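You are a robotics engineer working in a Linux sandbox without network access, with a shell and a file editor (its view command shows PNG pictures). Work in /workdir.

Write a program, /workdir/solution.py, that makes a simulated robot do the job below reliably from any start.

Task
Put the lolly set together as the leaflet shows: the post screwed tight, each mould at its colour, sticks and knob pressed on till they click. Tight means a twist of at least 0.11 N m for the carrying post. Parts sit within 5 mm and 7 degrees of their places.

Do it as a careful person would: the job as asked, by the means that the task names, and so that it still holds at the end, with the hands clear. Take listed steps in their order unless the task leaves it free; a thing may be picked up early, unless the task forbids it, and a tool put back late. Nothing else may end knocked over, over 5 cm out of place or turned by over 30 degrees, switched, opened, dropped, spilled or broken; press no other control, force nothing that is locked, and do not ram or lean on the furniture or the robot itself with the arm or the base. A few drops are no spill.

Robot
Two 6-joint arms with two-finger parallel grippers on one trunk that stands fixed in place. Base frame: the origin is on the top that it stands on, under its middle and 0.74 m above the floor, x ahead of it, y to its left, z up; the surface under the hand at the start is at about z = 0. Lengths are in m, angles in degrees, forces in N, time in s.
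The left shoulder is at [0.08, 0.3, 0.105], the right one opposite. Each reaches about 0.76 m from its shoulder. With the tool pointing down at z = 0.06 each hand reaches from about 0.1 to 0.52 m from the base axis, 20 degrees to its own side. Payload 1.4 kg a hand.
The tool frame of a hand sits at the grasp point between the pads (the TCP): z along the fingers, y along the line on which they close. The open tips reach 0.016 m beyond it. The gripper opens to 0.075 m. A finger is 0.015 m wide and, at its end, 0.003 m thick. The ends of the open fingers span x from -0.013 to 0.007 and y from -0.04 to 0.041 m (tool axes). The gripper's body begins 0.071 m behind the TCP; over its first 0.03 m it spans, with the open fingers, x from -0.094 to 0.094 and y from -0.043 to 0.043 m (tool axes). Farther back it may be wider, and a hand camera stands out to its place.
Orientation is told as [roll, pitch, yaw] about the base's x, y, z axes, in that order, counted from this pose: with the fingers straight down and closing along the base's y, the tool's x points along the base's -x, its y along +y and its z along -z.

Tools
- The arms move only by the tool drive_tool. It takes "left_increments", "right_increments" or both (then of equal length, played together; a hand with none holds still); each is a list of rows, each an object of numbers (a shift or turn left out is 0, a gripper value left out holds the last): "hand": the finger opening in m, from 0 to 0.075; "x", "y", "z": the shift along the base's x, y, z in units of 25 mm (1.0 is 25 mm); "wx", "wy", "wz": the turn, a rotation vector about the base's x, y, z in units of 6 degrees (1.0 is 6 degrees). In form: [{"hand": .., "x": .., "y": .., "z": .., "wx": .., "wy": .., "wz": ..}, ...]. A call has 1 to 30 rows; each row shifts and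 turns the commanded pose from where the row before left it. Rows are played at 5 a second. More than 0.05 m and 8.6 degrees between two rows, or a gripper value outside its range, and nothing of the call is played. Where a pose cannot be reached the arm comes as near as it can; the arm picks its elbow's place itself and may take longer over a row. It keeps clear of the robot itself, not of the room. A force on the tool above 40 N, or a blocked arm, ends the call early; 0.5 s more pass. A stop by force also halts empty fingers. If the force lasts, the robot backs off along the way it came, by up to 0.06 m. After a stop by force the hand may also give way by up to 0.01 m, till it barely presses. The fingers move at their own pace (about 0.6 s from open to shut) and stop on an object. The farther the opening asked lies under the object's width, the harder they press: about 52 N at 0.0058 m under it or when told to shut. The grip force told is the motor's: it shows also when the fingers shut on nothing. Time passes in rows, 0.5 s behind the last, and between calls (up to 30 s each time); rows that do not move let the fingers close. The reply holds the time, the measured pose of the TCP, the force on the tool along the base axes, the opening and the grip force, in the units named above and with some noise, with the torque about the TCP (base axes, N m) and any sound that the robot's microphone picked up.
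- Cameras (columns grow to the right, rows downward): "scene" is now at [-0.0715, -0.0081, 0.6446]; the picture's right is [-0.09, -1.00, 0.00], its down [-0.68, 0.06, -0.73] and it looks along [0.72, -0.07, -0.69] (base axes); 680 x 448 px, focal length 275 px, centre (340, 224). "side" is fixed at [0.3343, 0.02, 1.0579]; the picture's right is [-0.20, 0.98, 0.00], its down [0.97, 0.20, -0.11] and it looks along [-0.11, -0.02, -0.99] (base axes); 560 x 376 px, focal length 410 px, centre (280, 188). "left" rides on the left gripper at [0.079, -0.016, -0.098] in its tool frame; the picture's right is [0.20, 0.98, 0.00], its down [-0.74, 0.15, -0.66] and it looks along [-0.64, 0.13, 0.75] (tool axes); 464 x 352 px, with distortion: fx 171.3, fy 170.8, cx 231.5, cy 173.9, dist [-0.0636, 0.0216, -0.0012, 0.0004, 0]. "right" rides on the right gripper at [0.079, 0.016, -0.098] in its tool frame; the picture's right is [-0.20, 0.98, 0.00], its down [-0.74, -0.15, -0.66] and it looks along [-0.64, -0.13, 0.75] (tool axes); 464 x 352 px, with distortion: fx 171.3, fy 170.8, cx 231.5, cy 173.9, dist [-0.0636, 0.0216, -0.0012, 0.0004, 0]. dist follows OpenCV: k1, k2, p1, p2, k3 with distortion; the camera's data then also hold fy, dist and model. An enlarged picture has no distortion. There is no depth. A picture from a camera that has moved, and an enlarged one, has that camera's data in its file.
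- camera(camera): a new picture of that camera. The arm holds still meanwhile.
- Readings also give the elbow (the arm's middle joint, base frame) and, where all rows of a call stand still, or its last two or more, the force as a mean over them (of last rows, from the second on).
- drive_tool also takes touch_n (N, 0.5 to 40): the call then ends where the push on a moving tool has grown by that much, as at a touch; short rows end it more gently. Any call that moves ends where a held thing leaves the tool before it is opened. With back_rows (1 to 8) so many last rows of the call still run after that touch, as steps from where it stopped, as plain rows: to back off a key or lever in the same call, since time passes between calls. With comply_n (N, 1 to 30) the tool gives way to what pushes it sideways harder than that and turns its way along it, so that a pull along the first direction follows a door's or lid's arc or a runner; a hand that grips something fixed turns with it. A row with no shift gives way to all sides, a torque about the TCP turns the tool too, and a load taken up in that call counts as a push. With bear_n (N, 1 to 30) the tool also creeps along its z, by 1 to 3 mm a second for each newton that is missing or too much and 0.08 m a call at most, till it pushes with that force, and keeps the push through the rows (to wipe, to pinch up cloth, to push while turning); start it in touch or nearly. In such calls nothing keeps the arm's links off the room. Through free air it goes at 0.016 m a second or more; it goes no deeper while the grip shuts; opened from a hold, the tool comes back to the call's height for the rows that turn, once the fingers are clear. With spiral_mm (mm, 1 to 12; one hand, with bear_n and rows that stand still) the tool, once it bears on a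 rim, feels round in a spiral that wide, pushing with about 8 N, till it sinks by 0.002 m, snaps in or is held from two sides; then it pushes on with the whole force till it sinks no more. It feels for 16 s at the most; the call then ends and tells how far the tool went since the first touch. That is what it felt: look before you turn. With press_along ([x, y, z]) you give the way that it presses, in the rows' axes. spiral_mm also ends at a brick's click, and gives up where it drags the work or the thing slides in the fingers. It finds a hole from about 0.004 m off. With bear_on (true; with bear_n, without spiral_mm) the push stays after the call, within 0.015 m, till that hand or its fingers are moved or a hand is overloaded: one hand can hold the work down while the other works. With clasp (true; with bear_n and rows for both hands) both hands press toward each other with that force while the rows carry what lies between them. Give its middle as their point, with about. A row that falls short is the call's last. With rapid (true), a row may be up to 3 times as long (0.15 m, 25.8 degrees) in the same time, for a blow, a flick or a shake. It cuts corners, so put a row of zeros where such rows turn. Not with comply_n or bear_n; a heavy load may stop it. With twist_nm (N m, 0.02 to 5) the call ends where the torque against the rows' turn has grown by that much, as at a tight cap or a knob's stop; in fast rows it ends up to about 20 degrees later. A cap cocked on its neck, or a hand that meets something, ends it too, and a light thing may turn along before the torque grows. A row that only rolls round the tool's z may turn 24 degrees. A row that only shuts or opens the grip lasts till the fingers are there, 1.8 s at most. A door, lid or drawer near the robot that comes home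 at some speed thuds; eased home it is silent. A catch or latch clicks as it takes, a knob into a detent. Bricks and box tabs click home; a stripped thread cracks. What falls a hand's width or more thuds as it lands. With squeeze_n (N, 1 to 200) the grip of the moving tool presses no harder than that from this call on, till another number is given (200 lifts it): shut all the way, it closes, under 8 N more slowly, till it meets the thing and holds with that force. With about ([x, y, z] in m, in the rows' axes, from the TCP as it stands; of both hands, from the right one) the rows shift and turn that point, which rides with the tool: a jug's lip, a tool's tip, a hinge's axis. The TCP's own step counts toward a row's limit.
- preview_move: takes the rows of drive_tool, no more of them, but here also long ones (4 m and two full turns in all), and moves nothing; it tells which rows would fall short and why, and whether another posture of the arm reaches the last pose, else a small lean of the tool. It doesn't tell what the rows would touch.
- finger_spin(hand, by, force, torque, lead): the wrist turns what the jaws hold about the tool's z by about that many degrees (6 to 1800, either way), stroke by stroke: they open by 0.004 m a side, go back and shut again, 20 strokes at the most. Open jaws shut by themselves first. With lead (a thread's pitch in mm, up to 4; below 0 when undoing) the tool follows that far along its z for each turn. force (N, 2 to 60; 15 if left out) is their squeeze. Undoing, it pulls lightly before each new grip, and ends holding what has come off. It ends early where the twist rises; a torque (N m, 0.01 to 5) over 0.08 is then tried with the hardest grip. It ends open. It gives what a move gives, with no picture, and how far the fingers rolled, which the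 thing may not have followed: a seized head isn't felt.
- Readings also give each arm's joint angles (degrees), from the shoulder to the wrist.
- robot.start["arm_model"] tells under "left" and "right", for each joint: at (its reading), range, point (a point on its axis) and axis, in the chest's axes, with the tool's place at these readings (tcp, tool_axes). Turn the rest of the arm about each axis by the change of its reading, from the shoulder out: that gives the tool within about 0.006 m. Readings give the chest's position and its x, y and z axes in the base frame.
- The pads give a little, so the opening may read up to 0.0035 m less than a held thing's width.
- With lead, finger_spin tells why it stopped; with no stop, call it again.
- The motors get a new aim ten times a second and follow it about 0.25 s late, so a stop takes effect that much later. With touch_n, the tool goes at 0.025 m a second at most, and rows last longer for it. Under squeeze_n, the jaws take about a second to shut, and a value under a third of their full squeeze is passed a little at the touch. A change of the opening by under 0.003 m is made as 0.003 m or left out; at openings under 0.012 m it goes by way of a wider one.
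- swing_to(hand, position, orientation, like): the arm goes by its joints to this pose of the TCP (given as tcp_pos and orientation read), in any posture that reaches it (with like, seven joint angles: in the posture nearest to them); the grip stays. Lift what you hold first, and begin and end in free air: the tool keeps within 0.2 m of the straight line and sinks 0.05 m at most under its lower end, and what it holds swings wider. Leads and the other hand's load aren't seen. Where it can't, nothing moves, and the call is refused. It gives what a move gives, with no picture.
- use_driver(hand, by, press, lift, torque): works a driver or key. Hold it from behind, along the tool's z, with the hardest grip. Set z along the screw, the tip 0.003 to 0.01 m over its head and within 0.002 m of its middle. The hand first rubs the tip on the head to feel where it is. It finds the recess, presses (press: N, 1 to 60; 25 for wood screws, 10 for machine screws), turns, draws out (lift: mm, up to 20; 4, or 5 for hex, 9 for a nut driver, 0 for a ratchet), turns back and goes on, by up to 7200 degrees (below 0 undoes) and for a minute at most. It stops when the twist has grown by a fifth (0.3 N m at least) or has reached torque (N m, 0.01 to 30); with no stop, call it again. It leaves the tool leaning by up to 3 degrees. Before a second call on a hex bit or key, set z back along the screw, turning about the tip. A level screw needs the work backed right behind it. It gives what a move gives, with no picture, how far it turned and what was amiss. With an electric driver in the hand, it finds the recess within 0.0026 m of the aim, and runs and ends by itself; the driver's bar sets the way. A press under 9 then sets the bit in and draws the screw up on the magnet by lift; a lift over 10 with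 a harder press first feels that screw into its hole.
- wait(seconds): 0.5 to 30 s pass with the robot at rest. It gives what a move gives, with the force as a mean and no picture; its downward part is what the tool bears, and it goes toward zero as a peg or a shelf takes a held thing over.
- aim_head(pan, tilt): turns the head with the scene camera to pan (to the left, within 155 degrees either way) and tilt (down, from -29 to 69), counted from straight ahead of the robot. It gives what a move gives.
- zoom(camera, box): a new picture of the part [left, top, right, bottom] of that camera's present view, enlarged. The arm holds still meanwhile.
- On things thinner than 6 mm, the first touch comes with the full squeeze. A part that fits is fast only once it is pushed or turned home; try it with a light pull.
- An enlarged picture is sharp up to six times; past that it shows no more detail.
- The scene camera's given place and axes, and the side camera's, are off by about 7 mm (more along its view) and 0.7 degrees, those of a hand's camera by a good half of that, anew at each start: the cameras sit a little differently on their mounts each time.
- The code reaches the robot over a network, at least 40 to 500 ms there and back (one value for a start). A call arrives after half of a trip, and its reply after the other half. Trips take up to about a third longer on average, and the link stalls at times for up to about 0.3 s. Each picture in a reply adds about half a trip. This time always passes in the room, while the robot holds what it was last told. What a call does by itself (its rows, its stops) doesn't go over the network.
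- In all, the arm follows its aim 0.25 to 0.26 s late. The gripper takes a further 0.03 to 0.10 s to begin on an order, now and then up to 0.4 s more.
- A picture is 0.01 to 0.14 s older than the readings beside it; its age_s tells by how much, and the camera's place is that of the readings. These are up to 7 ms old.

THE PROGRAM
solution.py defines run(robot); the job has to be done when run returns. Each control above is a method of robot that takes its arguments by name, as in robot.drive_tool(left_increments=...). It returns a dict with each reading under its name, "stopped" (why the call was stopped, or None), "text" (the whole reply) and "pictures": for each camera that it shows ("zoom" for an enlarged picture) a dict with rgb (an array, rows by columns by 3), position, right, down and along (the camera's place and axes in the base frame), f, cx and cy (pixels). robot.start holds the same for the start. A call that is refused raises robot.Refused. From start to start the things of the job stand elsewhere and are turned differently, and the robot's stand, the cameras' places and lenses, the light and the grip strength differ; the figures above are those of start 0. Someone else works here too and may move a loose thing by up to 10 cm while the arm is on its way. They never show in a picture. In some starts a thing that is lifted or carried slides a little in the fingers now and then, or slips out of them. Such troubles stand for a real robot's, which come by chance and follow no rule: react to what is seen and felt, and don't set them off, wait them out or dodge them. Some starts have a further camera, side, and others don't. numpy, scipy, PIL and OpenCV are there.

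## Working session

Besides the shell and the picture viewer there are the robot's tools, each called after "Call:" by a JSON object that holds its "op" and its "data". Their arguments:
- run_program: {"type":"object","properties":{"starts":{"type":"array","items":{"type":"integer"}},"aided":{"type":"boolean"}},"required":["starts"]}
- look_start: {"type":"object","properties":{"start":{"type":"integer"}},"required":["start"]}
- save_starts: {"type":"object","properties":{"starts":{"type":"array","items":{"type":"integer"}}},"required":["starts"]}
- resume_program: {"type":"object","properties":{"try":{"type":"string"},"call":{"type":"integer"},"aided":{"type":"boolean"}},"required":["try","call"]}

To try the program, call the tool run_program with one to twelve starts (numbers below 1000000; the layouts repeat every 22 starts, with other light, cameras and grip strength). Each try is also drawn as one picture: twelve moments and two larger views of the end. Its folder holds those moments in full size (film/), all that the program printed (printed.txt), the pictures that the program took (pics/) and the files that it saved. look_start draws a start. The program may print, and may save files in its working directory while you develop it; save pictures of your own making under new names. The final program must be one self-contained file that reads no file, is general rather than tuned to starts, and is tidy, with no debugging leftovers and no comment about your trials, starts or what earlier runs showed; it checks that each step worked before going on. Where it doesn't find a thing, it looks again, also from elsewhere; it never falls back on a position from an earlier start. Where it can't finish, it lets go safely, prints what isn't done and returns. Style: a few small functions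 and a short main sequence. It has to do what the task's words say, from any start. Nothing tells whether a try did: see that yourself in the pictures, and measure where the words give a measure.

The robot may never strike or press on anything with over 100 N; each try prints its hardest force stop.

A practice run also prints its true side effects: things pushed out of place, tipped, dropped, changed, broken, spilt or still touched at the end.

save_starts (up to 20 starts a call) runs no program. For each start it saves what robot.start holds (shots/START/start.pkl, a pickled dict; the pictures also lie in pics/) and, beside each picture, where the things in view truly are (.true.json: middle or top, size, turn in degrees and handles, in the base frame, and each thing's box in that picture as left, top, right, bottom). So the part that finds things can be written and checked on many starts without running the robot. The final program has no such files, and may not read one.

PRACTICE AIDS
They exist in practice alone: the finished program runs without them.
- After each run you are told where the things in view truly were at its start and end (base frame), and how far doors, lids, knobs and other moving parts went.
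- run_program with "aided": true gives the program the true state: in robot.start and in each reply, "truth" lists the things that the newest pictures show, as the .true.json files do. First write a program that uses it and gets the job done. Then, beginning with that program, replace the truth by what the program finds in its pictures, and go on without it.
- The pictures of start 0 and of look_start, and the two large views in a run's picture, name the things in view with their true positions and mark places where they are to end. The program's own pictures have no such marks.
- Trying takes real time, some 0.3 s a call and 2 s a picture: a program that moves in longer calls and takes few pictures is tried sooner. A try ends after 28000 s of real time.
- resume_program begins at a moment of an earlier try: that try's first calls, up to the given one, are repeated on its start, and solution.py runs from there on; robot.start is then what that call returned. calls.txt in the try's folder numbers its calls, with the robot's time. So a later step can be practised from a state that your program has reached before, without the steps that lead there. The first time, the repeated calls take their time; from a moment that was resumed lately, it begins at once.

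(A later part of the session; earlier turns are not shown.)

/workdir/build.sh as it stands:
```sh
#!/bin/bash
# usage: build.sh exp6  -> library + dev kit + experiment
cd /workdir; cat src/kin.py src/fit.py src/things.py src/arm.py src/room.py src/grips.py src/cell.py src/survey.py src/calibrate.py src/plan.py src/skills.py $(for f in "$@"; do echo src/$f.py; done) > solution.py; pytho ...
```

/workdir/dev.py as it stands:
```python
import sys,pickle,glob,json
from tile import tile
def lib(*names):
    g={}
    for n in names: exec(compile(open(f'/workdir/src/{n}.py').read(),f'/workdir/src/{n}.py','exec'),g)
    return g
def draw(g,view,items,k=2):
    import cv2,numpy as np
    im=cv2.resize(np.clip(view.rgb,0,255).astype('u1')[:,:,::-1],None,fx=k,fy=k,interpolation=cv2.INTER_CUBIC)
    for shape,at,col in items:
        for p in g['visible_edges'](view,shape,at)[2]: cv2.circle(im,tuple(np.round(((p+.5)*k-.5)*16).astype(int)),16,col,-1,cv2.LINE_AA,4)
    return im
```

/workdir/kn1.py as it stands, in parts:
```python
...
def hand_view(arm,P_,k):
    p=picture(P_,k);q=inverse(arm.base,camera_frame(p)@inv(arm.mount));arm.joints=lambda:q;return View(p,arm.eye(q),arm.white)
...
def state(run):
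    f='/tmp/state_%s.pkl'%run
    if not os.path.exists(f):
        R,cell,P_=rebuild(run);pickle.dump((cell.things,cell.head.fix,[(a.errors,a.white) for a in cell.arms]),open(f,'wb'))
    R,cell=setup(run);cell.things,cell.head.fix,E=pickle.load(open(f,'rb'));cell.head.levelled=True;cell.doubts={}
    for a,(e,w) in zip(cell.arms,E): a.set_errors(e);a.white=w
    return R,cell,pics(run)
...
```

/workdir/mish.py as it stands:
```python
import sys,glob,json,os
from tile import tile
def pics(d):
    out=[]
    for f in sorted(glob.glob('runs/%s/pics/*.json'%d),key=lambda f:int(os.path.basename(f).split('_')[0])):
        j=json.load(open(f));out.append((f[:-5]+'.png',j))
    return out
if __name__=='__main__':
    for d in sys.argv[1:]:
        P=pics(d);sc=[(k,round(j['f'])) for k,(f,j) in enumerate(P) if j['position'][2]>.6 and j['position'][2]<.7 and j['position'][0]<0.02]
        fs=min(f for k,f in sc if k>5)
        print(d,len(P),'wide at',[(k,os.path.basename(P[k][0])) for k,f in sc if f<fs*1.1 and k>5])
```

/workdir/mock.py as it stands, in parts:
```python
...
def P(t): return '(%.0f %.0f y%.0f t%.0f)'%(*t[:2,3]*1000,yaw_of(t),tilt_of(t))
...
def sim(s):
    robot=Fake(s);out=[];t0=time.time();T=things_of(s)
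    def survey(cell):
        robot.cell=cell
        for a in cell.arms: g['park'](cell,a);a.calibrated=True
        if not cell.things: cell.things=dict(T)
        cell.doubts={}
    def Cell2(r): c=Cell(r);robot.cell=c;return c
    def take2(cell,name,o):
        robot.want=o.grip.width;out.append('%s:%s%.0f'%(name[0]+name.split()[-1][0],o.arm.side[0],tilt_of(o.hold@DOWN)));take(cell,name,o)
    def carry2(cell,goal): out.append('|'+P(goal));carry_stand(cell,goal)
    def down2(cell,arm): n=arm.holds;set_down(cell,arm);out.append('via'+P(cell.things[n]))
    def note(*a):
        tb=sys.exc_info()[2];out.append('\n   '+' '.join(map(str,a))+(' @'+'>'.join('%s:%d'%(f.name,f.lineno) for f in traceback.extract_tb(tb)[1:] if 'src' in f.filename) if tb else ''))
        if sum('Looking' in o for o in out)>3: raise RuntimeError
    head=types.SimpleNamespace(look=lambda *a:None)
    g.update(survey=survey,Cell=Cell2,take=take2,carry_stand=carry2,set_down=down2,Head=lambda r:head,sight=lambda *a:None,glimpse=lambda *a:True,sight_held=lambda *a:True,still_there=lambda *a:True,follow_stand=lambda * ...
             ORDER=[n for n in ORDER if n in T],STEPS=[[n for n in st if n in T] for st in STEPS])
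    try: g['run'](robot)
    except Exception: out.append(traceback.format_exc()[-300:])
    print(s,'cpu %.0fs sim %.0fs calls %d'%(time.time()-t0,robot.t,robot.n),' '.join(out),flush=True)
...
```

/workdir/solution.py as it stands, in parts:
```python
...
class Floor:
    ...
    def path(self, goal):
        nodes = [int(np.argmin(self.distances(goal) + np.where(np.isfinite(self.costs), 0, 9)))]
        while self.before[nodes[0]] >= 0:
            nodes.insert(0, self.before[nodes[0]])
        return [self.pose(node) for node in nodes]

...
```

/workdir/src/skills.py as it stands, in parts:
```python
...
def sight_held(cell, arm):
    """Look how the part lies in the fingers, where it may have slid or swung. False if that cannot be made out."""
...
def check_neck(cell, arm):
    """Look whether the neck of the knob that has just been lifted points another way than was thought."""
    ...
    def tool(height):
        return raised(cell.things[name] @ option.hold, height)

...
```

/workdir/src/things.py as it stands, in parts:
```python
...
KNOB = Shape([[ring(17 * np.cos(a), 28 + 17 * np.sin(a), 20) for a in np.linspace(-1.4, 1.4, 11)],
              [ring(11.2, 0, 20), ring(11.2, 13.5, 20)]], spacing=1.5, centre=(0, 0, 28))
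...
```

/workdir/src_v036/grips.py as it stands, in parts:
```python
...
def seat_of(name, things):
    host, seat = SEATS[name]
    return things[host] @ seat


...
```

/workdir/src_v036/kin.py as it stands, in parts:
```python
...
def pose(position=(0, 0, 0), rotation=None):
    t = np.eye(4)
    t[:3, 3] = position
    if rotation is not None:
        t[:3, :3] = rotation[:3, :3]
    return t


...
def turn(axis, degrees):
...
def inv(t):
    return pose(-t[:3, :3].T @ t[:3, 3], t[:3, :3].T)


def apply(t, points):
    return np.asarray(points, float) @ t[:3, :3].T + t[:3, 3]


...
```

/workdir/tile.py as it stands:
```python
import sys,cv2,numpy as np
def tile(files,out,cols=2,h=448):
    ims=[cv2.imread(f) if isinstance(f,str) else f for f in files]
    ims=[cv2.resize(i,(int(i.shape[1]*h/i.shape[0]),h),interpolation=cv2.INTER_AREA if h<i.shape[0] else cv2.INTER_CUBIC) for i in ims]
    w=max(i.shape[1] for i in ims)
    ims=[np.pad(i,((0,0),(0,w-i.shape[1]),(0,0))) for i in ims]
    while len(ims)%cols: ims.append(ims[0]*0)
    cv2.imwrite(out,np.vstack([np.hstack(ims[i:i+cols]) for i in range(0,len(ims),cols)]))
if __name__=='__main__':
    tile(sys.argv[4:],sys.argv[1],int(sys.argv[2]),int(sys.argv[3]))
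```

```bash
cd /workdir && sed -i 's/g.update(survey=survey,/g.update(check_neck=lambda *a:None,survey=survey,/' mock.py && (OMP_NUM_THREADS=1 python mock.py 13 > /tmp/a.txt 2>&1 & 
cat > kn9.py <<'E'
from kn1 import *
R,cell,P_=state('036_start291');arm=cell.arms[1]
cell.things['post']=seat_of('post',cell.things);cell.seated=['post']
arm.reply=dict(arm.reply,right_width=.033)
hand_view(arm,P_,92);wrong=pose([.354,-.3445,.055])@turn('z',118)@turn('x',78);wrong=pose(np.array([.378,-.332,.062])-apply(wrong,KNOB.centre))@wrong
arm.holds='knob';arm.held=inv(arm.tool())@wrong
v=hand_view(arm,P_,93);arm.look=lambda *a:v
print('before',P(arm.tool()@arm.held));check_neck(cell,arm);print('after',P(arm.tool()@arm.held),sight_held(cell,arm),P(arm.tool()@arm.held))
E
OMP_NUM_THREADS=1 python kn9.py; wait); cat /tmp/a.txt; diff -r src_v036 src -x __pycache__
```

```text
before (356 -344 94 y119 t79)
after (381 -333 73 y-0 t3) True (382 -333 73 y0 t2)
13 cpu 65s sim 1980s calls 706 pp:r20 pp:r20 kk:r25 |(215 -46 y43 t0) kk:r35 ym:l35 om:l50 rm:l20 |(195 14 y178 t0) kk:l40 kk:l30 ys:r20 os:r45 rs:r70 via(413 -44 y-60 t108) rs:l80 rs:l25 |(235 -46 y-152 t0) kk:r30 pm:l15 bm:l50 gm:l30 |(335 -36 y-32 t0) kk:r40 kk:r30 ps:r20 bs:l75 bs:r45 gs:r20 
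   The lolly set is put together.
diff -r -x __pycache__ src_v036/fit.py src/fit.py
42c42
<     def __init__(self, pieces, faces=(), spacing=3.0, silhouette=True):
---
>     def __init__(self, pieces, faces=(), spacing=3.0, silhouette=True, centre=None):
67c67
<         self.centre = (self.low + self.high) / 2
---
>         self.centre = (self.low + self.high) / 2 if centre is None else np.array(centre) / 1000
diff -r -x __pycache__ src_v036/main.py src/main.py
61a62,63
>     if name == "knob":
>         check_neck(cell, option.arm)
diff -r -x __pycache__ src_v036/skills.py src/skills.py
37a38,48
> def check_neck(cell, arm):
>     """Look whether the neck of the knob that has just been lifted points another way than was thought."""
>     tool = arm.tool()
>     view = arm.look(apply(tool @ arm.held, KNOB.centre + box(*[(-0.02, 0.02)] * 3)), 0.1)
>     found = fit_thing(cell, view, "knob", tool @ arm.held, IN_FINGERS, 0.006, tool, trust=0.3)
>     poses = [pose(apply(found.at, KNOB.centre) - apply(rest, KNOB.centre)) @ rest for rest in KNOB_RESTS]
>     best = by_its_neck(cell, view, found, poses)
>     if best.sure() and tilt_of(inv(found.at) @ best.at) > 12:
>         arm.held = inv(tool) @ best.at
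> 
> 
diff -r -x __pycache__ src_v036/survey.py src/survey.py
5a6
> KNOB_RESTS = KINDS["knob"].rests[:1] + [yaw @ KINDS["knob"].rests[1] for yaw in YAWS]
31,32c32,33
< def on_table(point):
<     return -0.05 < point[0] < 0.52 and abs(point[1]) < 0.54
---
> def on_table(points):
>     return (np.abs(points[..., :2] - (0.235, 0)) < (0.285, 0.54)).all(-1)
111,120c112,132
<     """Poses at which the knob's ball fills a pale circle."""
<     radius = 0.017 * view.f / np.linalg.norm(view.on_level(view.middle, 0.04) - view.frame[:3, 3])
<     pale = np.clip(view.rgb.min(2), 0, 255).astype(np.uint8)
<     circles = cv2.HoughCircles(pale, cv2.HOUGH_GRADIENT, 1, radius, param1=50, param2=8,
<                                minRadius=int(0.7 * radius), maxRadius=int(1.4 * radius) + 1)
<     pixels = [p[:2] for p in (circles[0] if circles is not None else [])
<               if on_table(view.on_level(p[:2], 0.04)) and view.likeness("white")[int(p[1]), int(p[0])] > 0.4]
<     upright, lying = KINDS["knob"].rests
<     rests = [upright] + [yaw @ lying for yaw in YAWS[::2]]
<     return [laid(view, pixel, KNOB, rest, things) for pixel in pixels[:10] for rest in rests]
---
>     """Poses at which the knob's ball fills a pale, even disc that has an edge all round."""
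>     pixels = np.stack(np.meshgrid(*[np.arange(0, size, 2.0) for size in view.size]), -1)
>     places, pale = view.on_level(pixels, 0.05), view.likeness("white")
>     radius = 0.017 * view.f / np.maximum(apply(inv(view.frame), places)[..., 2:], 0.1)
>     core, inner, outer = (np.array([sample(pale, pixels + radius * spoke) for spoke in ring(size, 0, 16)[:, :2]])
>                           for size in (0.35, 0.6, 1.3))
>     uneven = 0.75 * np.abs(np.diff(inner, 2, axis=0)).mean(0) + 0.45 * np.abs(core - inner).mean(0)
>     score = np.percentile(np.abs(inner - outer), 15, axis=0) + 0.3 * core.min(0) - uneven
>     score = (score * on_table(places) * (core.mean(0) > 0.3)).astype(np.float32)
>     peaks = (score > 0) & (score == cv2.dilate(score, np.ones((9, 9))))
>     return [laid(view, pixel, KNOB, rest, things) for pixel in pixels[peaks][np.argsort(-score[peaks])[:3]]
>             for rest in KNOB_RESTS[::2]]
> 
> 
> def by_its_neck(cell, view, found, poses):
>     """The knob's ball looks the same however it lies, so give the fit that explains the most edges beside it."""
>     def evidence(other):
>         return 2.5 * other.count - 1.5 * other.shown + 4 * (tilt_of(other.at) < 15) + 2 * (other is found)
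> 
>     others = [fit_thing(cell, view, "knob", at, (2, 2, 1, 4, 4, 4), 0.003, trust=0.3) for at in poses]
>     return max([found] + others, key=evidence)
208c220,224
<             fits += ranked(close, near, LEANING, 0.008)
---
>             fits = sorted(fits + ranked(close, near, LEANING, 0.008), key=Fit.merit, reverse=True)
>         if name == "knob" and fits and not fits[0].bonus:
>             ball = close.project(apply(fits[0].at, KNOB.centre))
>             poses = [laid(close, ball, KNOB, rest, cell.things) for rest in KNOB_RESTS]
>             fits = [by_its_neck(cell, close, fits[0], poses)]
diff -r -x __pycache__ src_v036/things.py src/things.py
19c19
<               [ring(11.2, 0, 20), ring(11.2, 13.5, 20)]], spacing=1.5)
---
>               [ring(11.2, 0, 20), ring(11.2, 13.5, 20)]], spacing=1.5, centre=(0, 0, 28))
```

```bash
cd /workdir && ./build.sh main && cp -r src src_v037 && cp solution.py final_v037.txt
```

```text
(no output)
```

Call:
{"op": "run_program", "data": {"starts": [290,291,298,299,300,301,302,303,304,305,306,307]}}

```text
start 290: the program ran to its end; ended at 2446 s after 984 calls; force stops 0; side effects: none; picture: runs/037_start290/film.png
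truly, at the start (base frame, m): lolly stand middle [0.382, 0.003, 0.023], turned -159.0 degrees; red lolly mould middle [0.402, 0.243, 0.049], turned -88.0 degrees; orange lolly mould middle [0.325, 0.166, 0.049], turned -88.0 degrees; yellow lolly mould middle [0.399, 0.317, 0.049], turned -88.0 degrees; green lolly mould middle [0.322, 0.24, 0.049], turned -88.0 degrees; blue lolly mould middle [0.405, 0.169, 0.049], turned -88.0 degrees; purple lolly mould middle [0.276, 0.263, 0.044], turned -87.0 degrees; carrying post middle [0.414, -0.334, 0.072], turned -104.0 degrees; ball knob middle [0.436, -0.247, 0.056], turned -104.0 degrees; red lolly stick middle [0.249, -0.323, 0.056], turned -104.0 degrees; orange lolly stick middle [0.326, -0.342, 0.056], turned -104.0 degrees; yellow lolly stick middle [0.284, -0.179, 0.056], turned -104.0 degrees; green lolly stick middle [0.344, -0.271, 0.056], turned -104.0 degrees; blue lolly stick middle [0.267, -0.251, 0.056], turned -104.0 degrees; purple lolly stick middle [0.362, -0.199, 0.056], turned -104.0 degrees; tall drainer middle [0.349, -0.272, 0.032], turned -104.0 degrees
truly, at the end (base frame, m): lolly stand middle [0.251, 0.041, 0.023], turned -30.0 degrees; red lolly mould middle [0.209, 0.113, 0.05], turned 150.0 degrees; orange lolly mould middle [0.271, 0.076, 0.05], turned 150.0 degrees; yellow lolly mould middle [0.333, 0.04, 0.05], turned 149.0 degrees; green lolly mould middle [0.168, 0.043, 0.05], turned -30.0 degrees; blue lolly mould middle [0.23, 0.007, 0.05], turned -30.0 degrees; purple lolly mould middle [0.293, -0.03, 0.05], turned 149.0 degrees; carrying post middle [0.251, 0.041, 0.102], turned 61.0 degrees; ball knob middle [0.251, 0.041, 0.182], turned 30.0 degrees; red lolly stick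 middle [0.209, 0.113, 0.086], turned 150.0 degrees; orange lolly stick middle [0.271, 0.076, 0.086], turned 150.0 degrees; yellow lolly stick middle [0.333, 0.04, 0.086], turned 149.0 degrees; green lolly stick middle [0.168, 0.043, 0.086], turned -32.0 degrees; blue lolly stick middle [0.23, 0.007, 0.086], turned -30.0 degrees; purple lolly stick middle [0.293, -0.03, 0.086], turned -30.0 degrees; coffee beans jar middle [0.4, -0.54, 0.22], turned 90.0 degrees
The lolly set is put together.

start 291: the program ran to its end; ended at 2518 s after 1108 calls; force stops 0; side effects: none; picture: runs/037_start291/film.png
truly, at the start (base frame, m): lolly stand middle [0.326, -0.056, 0.023], turned 4.0 degrees; red lolly mould middle [0.346, 0.169, 0.049], turned -92.0 degrees; orange lolly mould middle [0.263, 0.097, 0.049], turned -92.0 degrees; yellow lolly mould middle [0.348, 0.243, 0.049], turned -92.0 degrees; green lolly mould middle [0.266, 0.171, 0.049], turned -92.0 degrees; blue lolly mould middle [0.343, 0.095, 0.049], turned -92.0 degrees; purple lolly mould middle [0.268, 0.245, 0.049], turned -92.0 degrees; carrying post middle [0.398, -0.36, 0.072], turned -90.0 degrees; ball knob middle [0.398, -0.27, 0.056], turned -90.0 degrees; red lolly stick middle [0.149, -0.414, 0.02], turned -118.0 degrees; orange lolly stick middle [0.315, -0.389, 0.056], turned -90.0 degrees; yellow lolly stick middle [0.235, -0.241, 0.056], turned -90.0 degrees; green lolly stick middle [0.315, -0.315, 0.056], turned -90.0 degrees; blue lolly stick middle [0.235, -0.315, 0.056], turned -90.0 degrees; purple lolly stick middle [0.315, -0.241, 0.056], turned -90.0 degrees; tall drainer middle [0.32, -0.315, 0.032], turned -90.0 degrees
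truly, at the end (base frame, m): lolly stand middle [0.36, -0.075, 0.023], turned -43.0 degrees; red lolly mould middle [0.334, 0.003, 0.05], turned 137.0 degrees; orange lolly mould middle [0.387, -0.046, 0.05], turned 138.0 degrees; yellow lolly mould middle [0.44, -0.095, 0.05], turned 137.0 degrees; green lolly mould middle [0.28, -0.056, 0.05], turned -43.0 degrees; blue lolly mould middle [0.333, -0.105, 0.05], turned -43.0 degrees; purple lolly mould middle [0.385, -0.154, 0.05], turned -43.0 degrees; carrying post middle [0.36, -0.075, 0.102], turned -129.0 degrees; ball knob middle [0.36, -0.075, 0.182], turned -65.0 degrees; red lolly stick middle [0.333, 0.003, 0.086], turned -41.0 degrees; orange lolly stick middle [0.387, -0.046, 0.086], turned 138.0 degrees; yellow lolly stick middle [0.441, -0.095, 0.086], turned 137.0 degrees; green lolly stick middle [0.279, -0.056, 0.086], turned -43.0 degrees; blue lolly stick middle [0.333, -0.104, 0.086], turned -43.0 degrees; purple lolly stick middle [0.384, -0.153, 0.086], turned -42.0 degrees; coffee beans jar middle [0.35, -0.59, 0.22], turned 90.0 degrees
The lolly set is put together.

start 298: the program ran to its end; ended at 2234 s after 951 calls; force stops 0; side effects: none; picture: runs/037_start298/film.png
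truly, at the start (base frame, m): lolly stand middle [0.393, -0.015, 0.023], turned 96.0 degrees; red lolly mould middle [0.4, 0.245, 0.049], turned -90.0 degrees; orange lolly mould middle [0.278, 0.208, 0.044], turned -91.0 degrees; yellow lolly mould middle [0.4, 0.319, 0.049], turned -90.0 degrees; green lolly mould middle [0.32, 0.245, 0.049], turned -90.0 degrees; blue lolly mould middle [0.4, 0.171, 0.049], turned -90.0 degrees; purple lolly mould middle [0.32, 0.319, 0.049], turned -90.0 degrees; carrying post middle [0.448, -0.31, 0.072], turned -90.0 degrees; ball knob middle [0.448, -0.22, 0.056], turned -90.0 degrees; red lolly stick middle [0.285, -0.339, 0.056], turned -90.0 degrees; orange lolly stick middle [0.365, -0.339, 0.056], turned -90.0 degrees; yellow lolly stick middle [0.196, -0.131, 0.02], turned -59.0 degrees; green lolly stick middle [0.365, -0.265, 0.056], turned -90.0 degrees; blue lolly stick middle [0.285, -0.265, 0.056], turned -90.0 degrees; purple lolly stick middle [0.365, -0.191, 0.056], turned -90.0 degrees; tall drainer middle [0.37, -0.265, 0.032], turned -90.0 degrees
truly, at the end (base frame, m): lolly stand middle [0.277, 0.004, 0.023], turned -43.0 degrees; red lolly mould middle [0.251, 0.083, 0.05], turned 137.0 degrees; orange lolly mould middle [0.304, 0.034, 0.05], turned 138.0 degrees; yellow lolly mould middle [0.357, -0.016, 0.05], turned 137.0 degrees; green lolly mould middle [0.197, 0.022, 0.05], turned -43.0 degrees; blue lolly mould middle [0.25, -0.026, 0.05], turned -43.0 degrees; purple lolly mould middle [0.303, -0.075, 0.05], turned -43.0 degrees; carrying post middle [0.277, 0.004, 0.102], turned 141.0 degrees; ball knob middle [0.277, 0.004, 0.182], turned 147.0 degrees; red lolly stick middle [0.251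, 0.083, 0.086], turned 138.0 degrees; orange lolly stick middle [0.303, 0.035, 0.086], turned 138.0 degrees; yellow lolly stick middle [0.357, -0.015, 0.086], turned -43.0 degrees; green lolly stick middle [0.198, 0.022, 0.086], turned -43.0 degrees; blue lolly stick middle [0.25, -0.027, 0.086], turned -42.0 degrees; purple lolly stick middle [0.303, -0.075, 0.086], turned -43.0 degrees; coffee beans jar middle [0.4, -0.54, 0.22], turned 90.0 degrees
Looking again, because the knob is not where it was
The lolly set is put together.

start 299: the program ran to its end; ended at 2273 s after 1015 calls; force stops 0; side effects: none; picture: runs/037_start299/film.png
truly, at the start (base frame, m): lolly stand middle [0.325, -0.046, 0.023], turned -32.0 degrees; red lolly mould middle [0.351, 0.213, 0.049], turned -94.0 degrees; orange lolly mould middle [0.267, 0.144, 0.049], turned -94.0 degrees; yellow lolly mould middle [0.356, 0.286, 0.049], turned -94.0 degrees; green lolly mould middle [0.271, 0.217, 0.049], turned -94.0 degrees; blue lolly mould middle [0.347, 0.139, 0.049], turned -94.0 degrees; purple lolly mould middle [0.276, 0.291, 0.049], turned -94.0 degrees; carrying post middle [0.396, -0.342, 0.072], turned -89.0 degrees; ball knob middle [0.395, -0.252, 0.056], turned -89.0 degrees; red lolly stick middle [0.147, -0.422, 0.02], turned -104.0 degrees; orange lolly stick middle [0.314, -0.372, 0.056], turned -89.0 degrees; yellow lolly stick middle [0.231, -0.226, 0.056], turned -89.0 degrees; green lolly stick middle [0.312, -0.298, 0.056], turned -89.0 degrees; blue lolly stick middle [0.232, -0.3, 0.056], turned -89.0 degrees; purple lolly stick middle [0.311, -0.224, 0.056], turned -89.0 degrees; tall drainer middle [0.317, -0.298, 0.032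], turned -89.0 degrees
truly, at the end (base frame, m): lolly stand middle [0.35, -0.038, 0.023], turned -53.0 degrees; red lolly mould middle [0.338, 0.043, 0.05], turned 127.0 degrees; orange lolly mould middle [0.381, -0.014, 0.05], turned 127.0 degrees; yellow lolly mould middle [0.425, -0.072, 0.05], turned 127.0 degrees; green lolly mould middle [0.274, -0.005, 0.05], turned -53.0 degrees; blue lolly mould middle [0.318, -0.063, 0.05], turned -52.0 degrees; purple lolly mould middle [0.361, -0.12, 0.05], turned 127.0 degrees; carrying post middle [0.35, -0.038, 0.102], turned -48.0 degrees; ball knob middle [0.35, -0.038, 0.182], turned -55.0 degrees; red lolly stick middle [0.338, 0.043, 0.087], turned -53.0 degrees; orange lolly stick middle [0.381, -0.014, 0.086], turned 127.0 degrees; yellow lolly stick middle [0.426, -0.073, 0.086], turned 128.0 degrees; green lolly stick middle [0.275, -0.006, 0.086], turned -53.0 degrees; blue lolly stick middle [0.317, -0.062, 0.086], turned -52.0 degrees; purple lolly stick middle [0.362, -0.121, 0.086], turned -52.0 degrees; coffee beans jar middle [0.35, -0.59, 0.22], turned 90.0 degrees
Looking again, because the right arm was held up: it fell short
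Looking again, because the stand has moved
The lolly set is put together.

start 300: the program ran to its end; ended at 2641 s after 1007 calls; force stops 0; side effects: none; picture: runs/037_start300/film.png
truly, at the start (base frame, m): lolly stand middle [0.335, 0.013, 0.023], turned -100.0 degrees; red lolly mould middle [0.399, 0.267, 0.049], turned -94.0 degrees; orange lolly mould middle [0.314, 0.199, 0.049], turned -94.0 degrees; yellow lolly mould middle [0.405, 0.34, 0.049], turned -94.0 degrees; green lolly mould middle [0.319, 0.272, 0.049], turned -94.0 degrees; blue lolly mould middle [0.394, 0.193, 0.049], turned -94.0 degrees; purple lolly mould middle [0.325, 0.346, 0.049], turned -94.0 degrees; carrying post middle [0.448, -0.31, 0.072], turned -90.0 degrees; ball knob middle [0.448, -0.22, 0.056], turned -90.0 degrees; red lolly stick middle [0.285, -0.339, 0.056], turned -90.0 degrees; orange lolly stick middle [0.365, -0.339, 0.056], turned -90.0 degrees; yellow lolly stick middle [0.227, -0.142, 0.02], turned -79.0 degrees; green lolly stick middle [0.365, -0.265, 0.056], turned -90.0 degrees; blue lolly stick middle [0.285, -0.265, 0.056], turned -90.0 degrees; purple lolly stick middle [0.365, -0.191, 0.056], turned -90.0 degrees; tall drainer middle [0.37, -0.265, 0.032], turned -90.0 degrees
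truly, at the end (base frame, m): lolly stand middle [0.302, -0.008, 0.023], turned -39.0 degrees; red lolly mould middle [0.271, 0.069, 0.05], turned 141.0 degrees; orange lolly mould middle [0.327, 0.024, 0.05], turned 141.0 degrees; yellow lolly mould middle [0.383, -0.021, 0.05], turned 141.0 degrees; green lolly mould middle [0.221, 0.005, 0.05], turned -39.0 degrees; blue lolly mould middle [0.277, -0.039, 0.05], turned -39.0 degrees; purple lolly mould middle [0.333, -0.085, 0.05], turned 141.0 degrees; carrying post middle [0.302, -0.008, 0.102], turned 13.0 degrees; ball knob middle [0.302, -0.008, 0.182], turned 23.0 degrees; red lolly stick middle [0.27, 0.069, 0.086], turned 142.0 degrees; orange lolly stick middle [0.327, 0.024, 0.086], turned 142.0 degrees; yellow lolly stick middle [0.383, -0.021, 0.086], turned -39.0 degrees; green lolly stick middle [0.222, 0.005, 0.086], turned -40.0 degrees; blue lolly stick middle [0.278, -0.039, 0.086], turned -39.0 degrees; purple lolly stick middle [0.333, -0.085, 0.086], turned -39.0 degrees; coffee beans jar middle [0.4, -0.54, 0.22], turned 90.0 degrees
The lolly set is put together.

start 301: the program ran to its end; ended at 2166 s after 982 calls; force stops 0; side effects: none; picture: runs/037_start301/film.png
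truly, at the start (base frame, m): lolly stand middle [0.4, -0.011, 0.023], turned -85.0 degrees; red lolly mould middle [0.39, 0.264, 0.049], turned -88.0 degrees; orange lolly mould middle [0.312, 0.188, 0.049], turned -88.0 degrees; yellow lolly mould middle [0.387, 0.338, 0.049], turned -88.0 degrees; green lolly mould middle [0.31, 0.261, 0.049], turned -88.0 degrees; blue lolly mould middle [0.392, 0.19, 0.049], turned -88.0 degrees; purple lolly mould middle [0.307, 0.335, 0.049], turned -88.0 degrees; carrying post middle [0.426, -0.326, 0.072], turned -97.0 degrees; ball knob middle [0.438, -0.237, 0.056], turned -97.0 degrees; red lolly stick middle [0.261, -0.334, 0.056], turned -97.0 degrees; orange lolly stick middle [0.34, -0.344, 0.056], turned -97.0 degrees; yellow lolly stick middle [0.28, -0.187, 0.056], turned -97.0 degrees; green lolly stick middle [0.35, -0.271, 0.056], turned -97.0 degrees; blue lolly stick middle [0.27, -0.26, 0.056], turned -97.0 degrees; purple lolly stick middle [0.359, -0.197, 0.056], turned -97.0 degrees; tall drainer middle [0.355, -0.271, 0.032], turned -97.0 degrees
truly, at the end (base frame, m): lolly stand middle [0.236, 0.038, 0.023], turned 7.0 degrees; red lolly mould middle [0.16, 0.07, 0.05], turned -173.0 degrees; orange lolly mould middle [0.232, 0.078, 0.05], turned -173.0 degrees; yellow lolly mould middle [0.303, 0.087, 0.05], turned -173.0 degrees; green lolly mould middle [0.169, -0.01, 0.05], turned -173.0 degrees; blue lolly mould middle [0.241, -0.002, 0.05], turned 7.0 degrees; purple lolly mould middle [0.312, 0.007, 0.05], turned -173.0 degrees; carrying post middle [0.236, 0.038, 0.102], turned 11.0 degrees; ball knob middle [0.236, 0.038, 0.182], turned 98.0 degrees; red lolly stick middle [0.16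, 0.07, 0.086], turned -173.0 degrees; orange lolly stick middle [0.231, 0.078, 0.086], turned -173.0 degrees; yellow lolly stick middle [0.303, 0.087, 0.086], turned -173.0 degrees; green lolly stick middle [0.169, -0.01, 0.086], turned 7.0 degrees; blue lolly stick middle [0.24, -0.002, 0.086], turned 7.0 degrees; purple lolly stick middle [0.311, 0.006, 0.086], turned 8.0 degrees; coffee beans jar middle [0.4, -0.54, 0.22], turned 90.0 degrees
Looking again, because the left arm was held up: stopped in row 19 (left hand): the held thing left the tool; the commanded pose is now the measured one
The lolly set is put together.

start 302: the program ran to its end; ended at 1055 s after 510 calls; force stops 0; side effects: none; picture: runs/037_start302/film.png
truly, at the start (base frame, m): lolly stand middle [0.334, -0.007, 0.023], turned -148.0 degrees; red lolly mould middle [0.4, 0.245, 0.049], turned -90.0 degrees; orange lolly mould middle [0.32, 0.171, 0.049], turned -90.0 degrees; yellow lolly mould middle [0.4, 0.319, 0.049], turned -90.0 degrees; green lolly mould middle [0.32, 0.245, 0.049], turned -90.0 degrees; blue lolly mould middle [0.4, 0.171, 0.049], turned -90.0 degrees; purple lolly mould middle [0.32, 0.319, 0.049], turned -90.0 degrees; carrying post middle [0.436, -0.308, 0.072], turned -94.0 degrees; ball knob middle [0.442, -0.218, 0.056], turned -94.0 degrees; red lolly stick middle [0.271, -0.326, 0.056], turned -94.0 degrees; orange lolly stick middle [0.351, -0.331, 0.056], turned -94.0 degrees; yellow lolly stick middle [0.282, -0.178, 0.056], turned -94.0 degrees; green lolly stick middle [0.356, -0.258, 0.056], turned -94.0 degrees; blue lolly stick middle [0.277, -0.252, 0.056], turned -94.0 degrees; purple lolly stick middle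 [0.362, -0.184, 0.056], turned -94.0 degrees; tall drainer middle [0.361, -0.258, 0.032], turned -94.0 degrees
truly, at the end (base frame, m): lolly stand middle [0.335, -0.006, 0.023], turned -154.0 degrees; red lolly mould middle [0.4, 0.245, 0.049], turned -90.0 degrees; orange lolly mould middle [0.32, 0.171, 0.049], turned -90.0 degrees; yellow lolly mould middle [0.4, 0.319, 0.049], turned -90.0 degrees; green lolly mould middle [0.32, 0.245, 0.049], turned -90.0 degrees; blue lolly mould middle [0.4, 0.171, 0.049], turned -90.0 degrees; purple lolly mould middle [0.32, 0.319, 0.049], turned -90.0 degrees; carrying post middle [0.335, -0.006, 0.102], turned -59.0 degrees; ball knob middle [0.414, -0.252, 0.056], turned -96.0 degrees; red lolly stick middle [0.271, -0.326, 0.056], turned -94.0 degrees; orange lolly stick middle [0.351, -0.331, 0.056], turned -94.0 degrees; yellow lolly stick middle [0.282, -0.178, 0.056], turned -94.0 degrees; green lolly stick middle [0.356, -0.258, 0.056], turned -94.0 degrees; blue lolly stick middle [0.276, -0.252, 0.056], turned -94.0 degrees; purple lolly stick middle [0.361, -0.184, 0.056], turned -94.0 degrees; coffee beans jar middle [0.4, -0.54, 0.22], turned 90.0 degrees
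Looking again, because the knob is not where it was
Looking again, because the knob is not where it was
Looking again, because the knob is not where it was
Looking again, because the knob is not where it was
Looking again, because the knob is not where it was
Looking again, because the knob is not where it was
Looking again, because the knob is not where it was
Looking again, because the knob is not where it was
Looking again, because the knob is not where it was
Looking again, because the knob is not where it was
Looking again, because the knob is not where it was
Looking again, because the knob is not where it was
Looking again, because the knob is not where it was
Looking again, because the knob is not where it was
Looking again, because the knob is not where it was
Looking again, because the knob is not where it was
Looking again, because the knob is not where it was
Looking again, because the knob is not where it was
Looking again, because the knob is not where it was
Looking again, because the knob is not where it was
Not done: knob, yellow mould, orange mould, red mould, yellow stick, orange stick, red stick, purple mould, blue mould, green mould, purple stick, blue stick, green stick

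start 303: the program ran to its end; ended at 2284 s after 990 calls; force stops 0; side effects: none; picture: runs/037_start303/film.png
truly, at the start (base frame, m): lolly stand middle [0.325, -0.002, 0.023], turned 141.0 degrees; red lolly mould middle [0.392, 0.25, 0.049], turned -90.0 degrees; orange lolly mould middle [0.312, 0.176, 0.049], turned -90.0 degrees; yellow lolly mould middle [0.393, 0.324, 0.049], turned -90.0 degrees; green lolly mould middle [0.312, 0.25, 0.049], turned -90.0 degrees; blue lolly mould middle [0.391, 0.176, 0.049], turned -90.0 degrees; purple lolly mould middle [0.313, 0.324, 0.049], turned -90.0 degrees; carrying post middle [0.424, -0.339, 0.072], turned -100.0 degrees; ball knob middle [0.439, -0.25, 0.056], turned -100.0 degrees; red lolly stick middle [0.258, -0.34, 0.056], turned -100.0 degrees; orange lolly stick middle [0.337, -0.353, 0.056], turned -100.0 degrees; yellow lolly stick middle [0.283, -0.194, 0.056], turned -100.0 degrees; green lolly stick middle [0.35, -0.28, 0.056], turned -100.0 degrees; blue lolly stick middle [0.271, -0.267, 0.056], turned -100.0 degrees; purple lolly stick middle [0.362, -0.207, 0.056], turned -100.0 degrees; tall drainer middle [0.355, -0.281, 0.032], turned -100.0 degrees
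truly, at the end (base frame, m): lolly stand middle [0.321, -0.024, 0.023], turned -40.0 degrees; red lolly mould middle [0.292, 0.053, 0.05], turned 140.0 degrees; orange lolly mould middle [0.348, 0.006, 0.05], turned 139.0 degrees; yellow lolly mould middle [0.402, -0.04, 0.05], turned 140.0 degrees; green lolly mould middle [0.24, -0.009, 0.05], turned -40.0 degrees; blue lolly mould middle [0.295, -0.056, 0.05], turned -40.0 degrees; purple lolly mould middle [0.351, -0.101, 0.05], turned 140.0 degrees; carrying post middle [0.321, -0.024, 0.102], turned 99.0 degrees; ball knob middle [0.321, -0.024, 0.182], turned 170.0 degrees; red lolly stick middle [0.292, 0.054, 0.086], turned 140.0 degrees; orange lolly stick middle [0.348, 0.006, 0.086], turned 139.0 degrees; yellow lolly stick middle [0.402, -0.039, 0.086], turned 140.0 degrees; green lolly stick middle [0.239, -0.008, 0.086], turned -40.0 degrees; blue lolly stick middle [0.295, -0.055, 0.086], turned -40.0 degrees; purple lolly stick middle [0.35, -0.1, 0.086], turned -40.0 degrees; coffee beans jar middle [0.4, -0.54, 0.22], turned 90.0 degrees
Looking again, because the knob is not where it was
Looking again, because the left arm was held up: stopped in row 6 (left hand): the held thing left the tool; the commanded pose is now the measured one
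The lolly set is put together.

start 304: the program ran to its end; ended at 2195 s after 999 calls; force stops 0; side effects: none; picture: runs/037_start304/film.png
truly, at the start (base frame, m): lolly stand middle [0.405, 0.014, 0.023], turned -177.0 degrees; red lolly mould middle [0.4, 0.222, 0.049], turned -91.0 degrees; orange lolly mould middle [0.319, 0.149, 0.049], turned -91.0 degrees; yellow lolly mould middle [0.401, 0.296, 0.049], turned -91.0 degrees; green lolly mould middle [0.32, 0.223, 0.049], turned -91.0 degrees; blue lolly mould middle [0.399, 0.148, 0.049], turned -91.0 degrees; purple lolly mould middle [0.321, 0.297, 0.049], turned -91.0 degrees; carrying post middle [0.432, -0.291, 0.072], turned -94.0 degrees; ball knob middle [0.44, -0.202, 0.056], turned -96.0 degrees; red lolly stick middle [0.265, -0.303, 0.056], turned -96.0 degrees; orange lolly stick middle [0.345, -0.311, 0.056], turned -96.0 degrees; yellow lolly stick middle [0.281, -0.156, 0.056], turned -96.0 degrees; green lolly stick middle [0.353, -0.238, 0.056], turned -96.0 degrees; blue lolly stick middle [0.273, -0.23, 0.056], turned -96.0 degrees; purple lolly stick middle [0.36, -0.164, 0.056], turned -96.0 degrees; tall drainer middle [0.358, -0.238, 0.032], turned -96.0 degrees
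truly, at the end (base frame, m): lolly stand middle [0.231, 0.034, 0.023], turned -29.0 degrees; red lolly mould middle [0.188, 0.105, 0.05], turned 151.0 degrees; orange lolly mould middle [0.25, 0.069, 0.05], turned 151.0 degrees; yellow lolly mould middle [0.313, 0.033, 0.05], turned 151.0 degrees; green lolly mould middle [0.148, 0.033, 0.05], turned -29.0 degrees; blue lolly mould middle [0.211, -0.002, 0.05], turned -29.0 degrees; purple lolly mould middle [0.274, -0.037, 0.05], turned -29.0 degrees; carrying post middle [0.231, 0.034, 0.102], turned 65.0 degrees; ball knob middle [0.231, 0.034, 0.182], turned 121.0 degrees; red lolly stick middle [0.187, 0.105, 0.086], turned 151.0 degrees; orange lolly stick middle [0.25, 0.069, 0.086], turned 151.0 degrees; yellow lolly stick middle [0.313, 0.033, 0.087], turned 151.0 degrees; green lolly stick middle [0.148, 0.033, 0.086], turned -30.0 degrees; blue lolly stick middle [0.211, -0.002, 0.086], turned -28.0 degrees; purple lolly stick middle [0.274, -0.037, 0.086], turned -29.0 degrees; coffee beans jar middle [0.4, -0.54, 0.22], turned 90.0 degrees
The lolly set is put together.

start 305: the program ran to its end; ended at 2160 s after 935 calls; force stops 0; side effects: none; picture: runs/037_start305/film.png
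truly, at the start (base frame, m): lolly stand middle [0.379, -0.035, 0.023], turned 175.0 degrees; red lolly mould middle [0.394, 0.268, 0.049], turned -92.0 degrees; orange lolly mould middle [0.311, 0.197, 0.049], turned -92.0 degrees; yellow lolly mould middle [0.397, 0.342, 0.049], turned -92.0 degrees; green lolly mould middle [0.314, 0.271, 0.049], turned -92.0 degrees; blue lolly mould middle [0.391, 0.194, 0.049], turned -92.0 degrees; purple lolly mould middle [0.317, 0.345, 0.049], turned -92.0 degrees; carrying post middle [0.422, -0.343, 0.072], turned -100.0 degrees; ball knob middle [0.438, -0.255, 0.056], turned -100.0 degrees; red lolly stick middle [0.256, -0.343, 0.056], turned -100.0 degrees; orange lolly stick middle [0.335, -0.357, 0.056], turned -100.0 degrees; yellow lolly stick middle [0.282, -0.197, 0.056], turned -100.0 degrees; green lolly stick middle [0.348, -0.284, 0.056], turned -100.0 degrees; blue lolly stick middle [0.269, -0.27, 0.056], turned -100.0 degrees; purple lolly stick middle [0.361, -0.211, 0.056], turned -100.0 degrees; tall drainer middle [0.353, -0.285, 0.032], turned -100.0 degrees
truly, at the end (base frame, m): lolly stand middle [0.3, -0.02, 0.023], turned -40.0 degrees; red lolly mould middle [0.272, 0.057, 0.05], turned 140.0 degrees; orange lolly mould middle [0.326, 0.011, 0.05], turned 140.0 degrees; yellow lolly mould middle [0.382, -0.037, 0.05], turned 139.0 degrees; green lolly mould middle [0.22, -0.005, 0.05], turned -41.0 degrees; blue lolly mould middle [0.274, -0.051, 0.05], turned -41.0 degrees; purple lolly mould middle [0.329, -0.098, 0.05], turned -40.0 degrees; carrying post middle [0.3, -0.02, 0.102], turned 98.0 degrees; ball knob middle [0.3, -0.02, 0.182], turned 100.0 degrees; red lolly stick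 middle [0.271, 0.058, 0.086], turned 140.0 degrees; orange lolly stick middle [0.326, 0.011, 0.086], turned 141.0 degrees; yellow lolly stick middle [0.382, -0.037, 0.086], turned 139.0 degrees; green lolly stick middle [0.22, -0.005, 0.086], turned -41.0 degrees; blue lolly stick middle [0.274, -0.051, 0.086], turned -40.0 degrees; purple lolly stick middle [0.329, -0.098, 0.086], turned -40.0 degrees; coffee beans jar middle [0.4, -0.54, 0.22], turned 90.0 degrees
The lolly set is put together.

start 306: the program ran to its end; ended at 2117 s after 920 calls; force stops 0; side effects: none; picture: runs/037_start306/film.png
truly, at the start (base frame, m): lolly stand middle [0.388, 0.0, 0.023], turned 52.0 degrees; red lolly mould middle [0.4, 0.259, 0.049], turned -91.0 degrees; orange lolly mould middle [0.319, 0.187, 0.049], turned -91.0 degrees; yellow lolly mould middle [0.401, 0.333, 0.049], turned -91.0 degrees; green lolly mould middle [0.32, 0.261, 0.049], turned -91.0 degrees; blue lolly mould middle [0.399, 0.185, 0.049], turned -91.0 degrees; purple lolly mould middle [0.321, 0.335, 0.049], turned -91.0 degrees; carrying post middle [0.448, -0.31, 0.072], turned -90.0 degrees; ball knob middle [0.448, -0.22, 0.056], turned -90.0 degrees; red lolly stick middle [0.285, -0.339, 0.056], turned -90.0 degrees; orange lolly stick middle [0.365, -0.339, 0.056], turned -90.0 degrees; yellow lolly stick middle [0.285, -0.191, 0.056], turned -90.0 degrees; green lolly stick middle [0.365, -0.265, 0.056], turned -90.0 degrees; blue lolly stick middle [0.285, -0.265, 0.056], turned -90.0 degrees; purple lolly stick middle [0.365, -0.191, 0.056], turned -90.0 degrees; tall drainer middle [0.37, -0.265, 0.032], turned -90.0 degrees
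truly, at the end (base frame, m): lolly stand middle [0.262, 0.013, 0.023], turned -41.0 degrees; red lolly mould middle [0.235, 0.091, 0.05], turned 139.0 degrees; orange lolly mould middle [0.288, 0.044, 0.05], turned 139.0 degrees; yellow lolly mould middle [0.343, -0.003, 0.05], turned 139.0 degrees; green lolly mould middle [0.182, 0.029, 0.05], turned -41.0 degrees; blue lolly mould middle [0.236, -0.018, 0.05], turned -41.0 degrees; purple lolly mould middle [0.291, -0.065, 0.05], turned 139.0 degrees; carrying post middle [0.262, 0.013, 0.102], turned -170.0 degrees; ball knob middle [0.262, 0.013, 0.182], turned -90.0 degrees; red lolly stick middle [0.235, 0.09, 0.086], turned 140.0 degrees; orange lolly stick middle [0.288, 0.044, 0.086], turned 140.0 degrees; yellow lolly stick middle [0.342, -0.003, 0.086], turned 139.0 degrees; green lolly stick middle [0.182, 0.029, 0.086], turned -42.0 degrees; blue lolly stick middle [0.237, -0.018, 0.086], turned -41.0 degrees; purple lolly stick middle [0.291, -0.065, 0.086], turned -40.0 degrees; coffee beans jar middle [0.4, -0.54, 0.22], turned 90.0 degrees
The lolly set is put together.

start 307: the program ran to its end; ended at 2280 s after 946 calls; force stops 0; side effects: none; picture: runs/037_start307/film.png
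truly, at the start (base frame, m): lolly stand middle [0.313, -0.033, 0.023], turned 88.0 degrees; red lolly mould middle [0.393, 0.229, 0.049], turned -88.0 degrees; orange lolly mould middle [0.316, 0.152, 0.049], turned -88.0 degrees; yellow lolly mould middle [0.391, 0.303, 0.049], turned -88.0 degrees; green lolly mould middle [0.313, 0.226, 0.049], turned -88.0 degrees; blue lolly mould middle [0.396, 0.155, 0.049], turned -88.0 degrees; purple lolly mould middle [0.311, 0.3, 0.049], turned -88.0 degrees; carrying post middle [0.435, -0.348, 0.072], turned -98.0 degrees; ball knob middle [0.447, -0.259, 0.056], turned -98.0 degrees; red lolly stick middle [0.27, -0.354, 0.056], turned -98.0 degrees; orange lolly stick middle [0.349, -0.365, 0.056], turned -98.0 degrees; yellow lolly stick middle [0.29, -0.207, 0.056], turned -98.0 degrees; green lolly stick middle [0.359, -0.292, 0.056], turned -98.0 degrees; blue lolly stick middle [0.28, -0.281, 0.056], turned -98.0 degrees; purple lolly stick middle [0.369, -0.218, 0.056], turned -98.0 degrees; tall drainer middle [0.364, -0.292, 0.032], turned -98.0 degrees
truly, at the end (base frame, m): lolly stand middle [0.235, 0.03, 0.023], turned -28.0 degrees; red lolly mould middle [0.19, 0.099, 0.05], turned 152.0 degrees; orange lolly mould middle [0.253, 0.066, 0.05], turned 152.0 degrees; yellow lolly mould middle [0.317, 0.032, 0.05], turned 151.0 degrees; green lolly mould middle [0.152, 0.028, 0.05], turned -28.0 degrees; blue lolly mould middle [0.215, -0.006, 0.05], turned -28.0 degrees; purple lolly mould middle [0.28, -0.04, 0.05], turned -28.0 degrees; carrying post middle [0.235, 0.03, 0.102], turned 155.0 degrees; ball knob middle [0.235, 0.03, 0.182], turned -107.0 degrees; red lolly stick middle [0.189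, 0.099, 0.086], turned 152.0 degrees; orange lolly stick middle [0.254, 0.065, 0.086], turned 152.0 degrees; yellow lolly stick middle [0.316, 0.032, 0.086], turned 151.0 degrees; green lolly stick middle [0.153, 0.028, 0.086], turned -28.0 degrees; blue lolly stick middle [0.216, -0.006, 0.086], turned -27.0 degrees; purple lolly stick middle [0.28, -0.04, 0.086], turned -28.0 degrees; coffee beans jar middle [0.4, -0.54, 0.22], turned 90.0 degrees
The lolly set is put together.
```

```bash
cd /workdir && cmp solution.py final_v037.txt && python mish.py 037_start302 037_start298 037_start303 037_start299 037_start301 && python - <<'E'
from mish import *
P=pics('037_start302')
for k in range(58,92): print(k,os.path.basename(P[k][0]),P[k][1]['position'],P[k][1]['along'],round(P[k][1]['f']))
tile([P[k][0] for k in range(62,86)],'/tmp/m1.png',6,230)
E
```

```text
037_start302 185 wide at [(6, '012_zoom.png'), (9, '015_zoom.png'), (66, '341_zoom.png'), (73, '353_zoom.png'), (79, '365_zoom.png'), (86, '378_zoom.png'), (92, '389_zoom.png'), (98, '401_zoom.png'), (104, '413_zoom.png'), (111, '425_zoom.png'), (117, '437_zoom.png'), (124, '450_zoom.png'), (130, '461_zoom.png'), (136, '473_zoom.png'), (142, '484_zoom.png'), (149, '497_zoom.png'), (155, '508_zoom.png'), (162, '521_zoom.png'), (168, '532_zoom.png'), (174, '544_zoom.png'), (180, '555_zoom.png')]
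037_start298 180 wide at [(6, '012_zoom.png'), (9, '015_zoom.png'), (68, '364_zoom.png'), (179, '1022_zoom.png')]
037_start303 191 wide at [(6, '012_zoom.png'), (9, '015_zoom.png'), (66, '343_zoom.png'), (136, '743_zoom.png'), (190, '1060_zoom.png')]
037_start299 197 wide at [(6, '012_zoom.png'), (9, '015_zoom.png'), (57, '140_zoom.png'), (125, '660_zoom.png'), (181, '989_zoom.png'), (196, '1085_zoom.png')]
037_start301 207 wide at [(6, '012_zoom.png'), (9, '015_zoom.png'), (157, '889_zoom.png'), (181, '926_zoom.png'), (206, '1053_zoom.png')]
58 171_zoom.png [0.2627, -0.0938, 0.2397] [0.6069, 0.7281, -0.3186] 326
59 175_zoom.png [0.2665, -0.0924, 0.2507] [0.5812, 0.7035, -0.4091] 362
60 179_zoom.png [0.2658, -0.0923, 0.2024] [0.5835, 0.6992, -0.4131] 283
61 328_zoom.png [0.2496, -0.0739, 0.2518] [0.7256, 0.5454, -0.4194] 367
62 329_zoom.png [0.2496, -0.0739, 0.2518] [0.7256, 0.5455, -0.4194] 203
63 334_zoom.png [0.3471, -0.2934, 0.131] [0.7811, 0.5797, -0.2322] 669
64 339_zoom.png [-0.0831, 0.0001, 0.6281] [0.5749, 0.0005, -0.8182] 1081
65 340_zoom.png [-0.0831, 0.0001, 0.6281] [0.5749, 0.0005, -0.8182] 914
66 341_zoom.png [-0.0831, 0.0001, 0.6281] [0.5749, 0.0006, -0.8182] 389
67 342_zoom.png [-0.0831, 0.0001, 0.6281] [0.5749, 0.0006, -0.8182] 1849
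68 343_zoom.png [-0.0831, 0.0001, 0.6281] [0.5749, 0.0006, -0.8182] 1849
69 344_zoom.png [-0.0831, 0.0001, 0.6281] [0.5749, 0.0006, -0.8182] 1849
70 347_zoom.png [0.3155, -0.2176, 0.1606] [0.8289, -0.3214, -0.4579] 726
71 351_zoom.png [-0.0831, 0.0001, 0.6281] [0.5749, 0.0005, -0.8182] 1081
72 352_zoom.png [-0.0831, 0.0001, 0.6281] [0.5749, 0.0005, -0.8182] 914
73 353_zoom.png [-0.0831, 0.0001, 0.6281] [0.5749, 0.0006, -0.8182] 389
74 354_zoom.png [-0.0831, 0.0001, 0.6281] [0.5749, 0.0006, -0.8182] 1849
75 355_zoom.png [-0.0831, 0.0001, 0.6281] [0.5749, 0.0006, -0.8182] 1849
76 359_zoom.png [0.3145, -0.2204, 0.1625] [0.8279, -0.3044, -0.4712] 727
77 363_zoom.png [-0.0831, 0.0001, 0.6281] [0.5749, 0.0005, -0.8182] 1081
78 364_zoom.png [-0.0831, 0.0001, 0.6281] [0.5749, 0.0006, -0.8182] 914
79 365_zoom.png [-0.0831, 0.0001, 0.6281] [0.5749, 0.0006, -0.8182] 389
80 366_zoom.png [-0.0831, 0.0001, 0.6281] [0.5749, 0.0006, -0.8182] 1849
81 367_zoom.png [-0.0831, 0.0001, 0.6281] [0.5749, 0.0006, -0.8182] 1849
82 368_zoom.png [-0.0831, 0.0001, 0.6281] [0.5749, 0.0006, -0.8182] 1849
83 371_zoom.png [0.3094, -0.2508, 0.1623] [0.8838, -0.0652, -0.4633] 718
84 376_zoom.png [-0.0831, 0.0001, 0.6281] [0.5749, 0.0005, -0.8182] 1081
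85 377_zoom.png [-0.0831, 0.0001, 0.6281] [0.5749, 0.0005, -0.8182] 914
86 378_zoom.png [-0.0831, 0.0001, 0.6281] [0.5749, 0.0006, -0.8182] 389
87 379_zoom.png [-0.0831, 0.0001, 0.6281] [0.5749, 0.0006, -0.8182] 1849
88 380_zoom.png [-0.0831, 0.0001, 0.6281] [0.5749, 0.0006, -0.8182] 1865
89 383_zoom.png [0.3348, -0.1829, 0.1622] [0.6659, -0.5841, -0.4641] 733
90 387_zoom.png [-0.0831, 0.0001, 0.6281] [0.5749, 0.0005, -0.8182] 1081
91 388_zoom.png [-0.0831, 0.0001, 0.6281] [0.5749, 0.0006, -0.8182] 914
```

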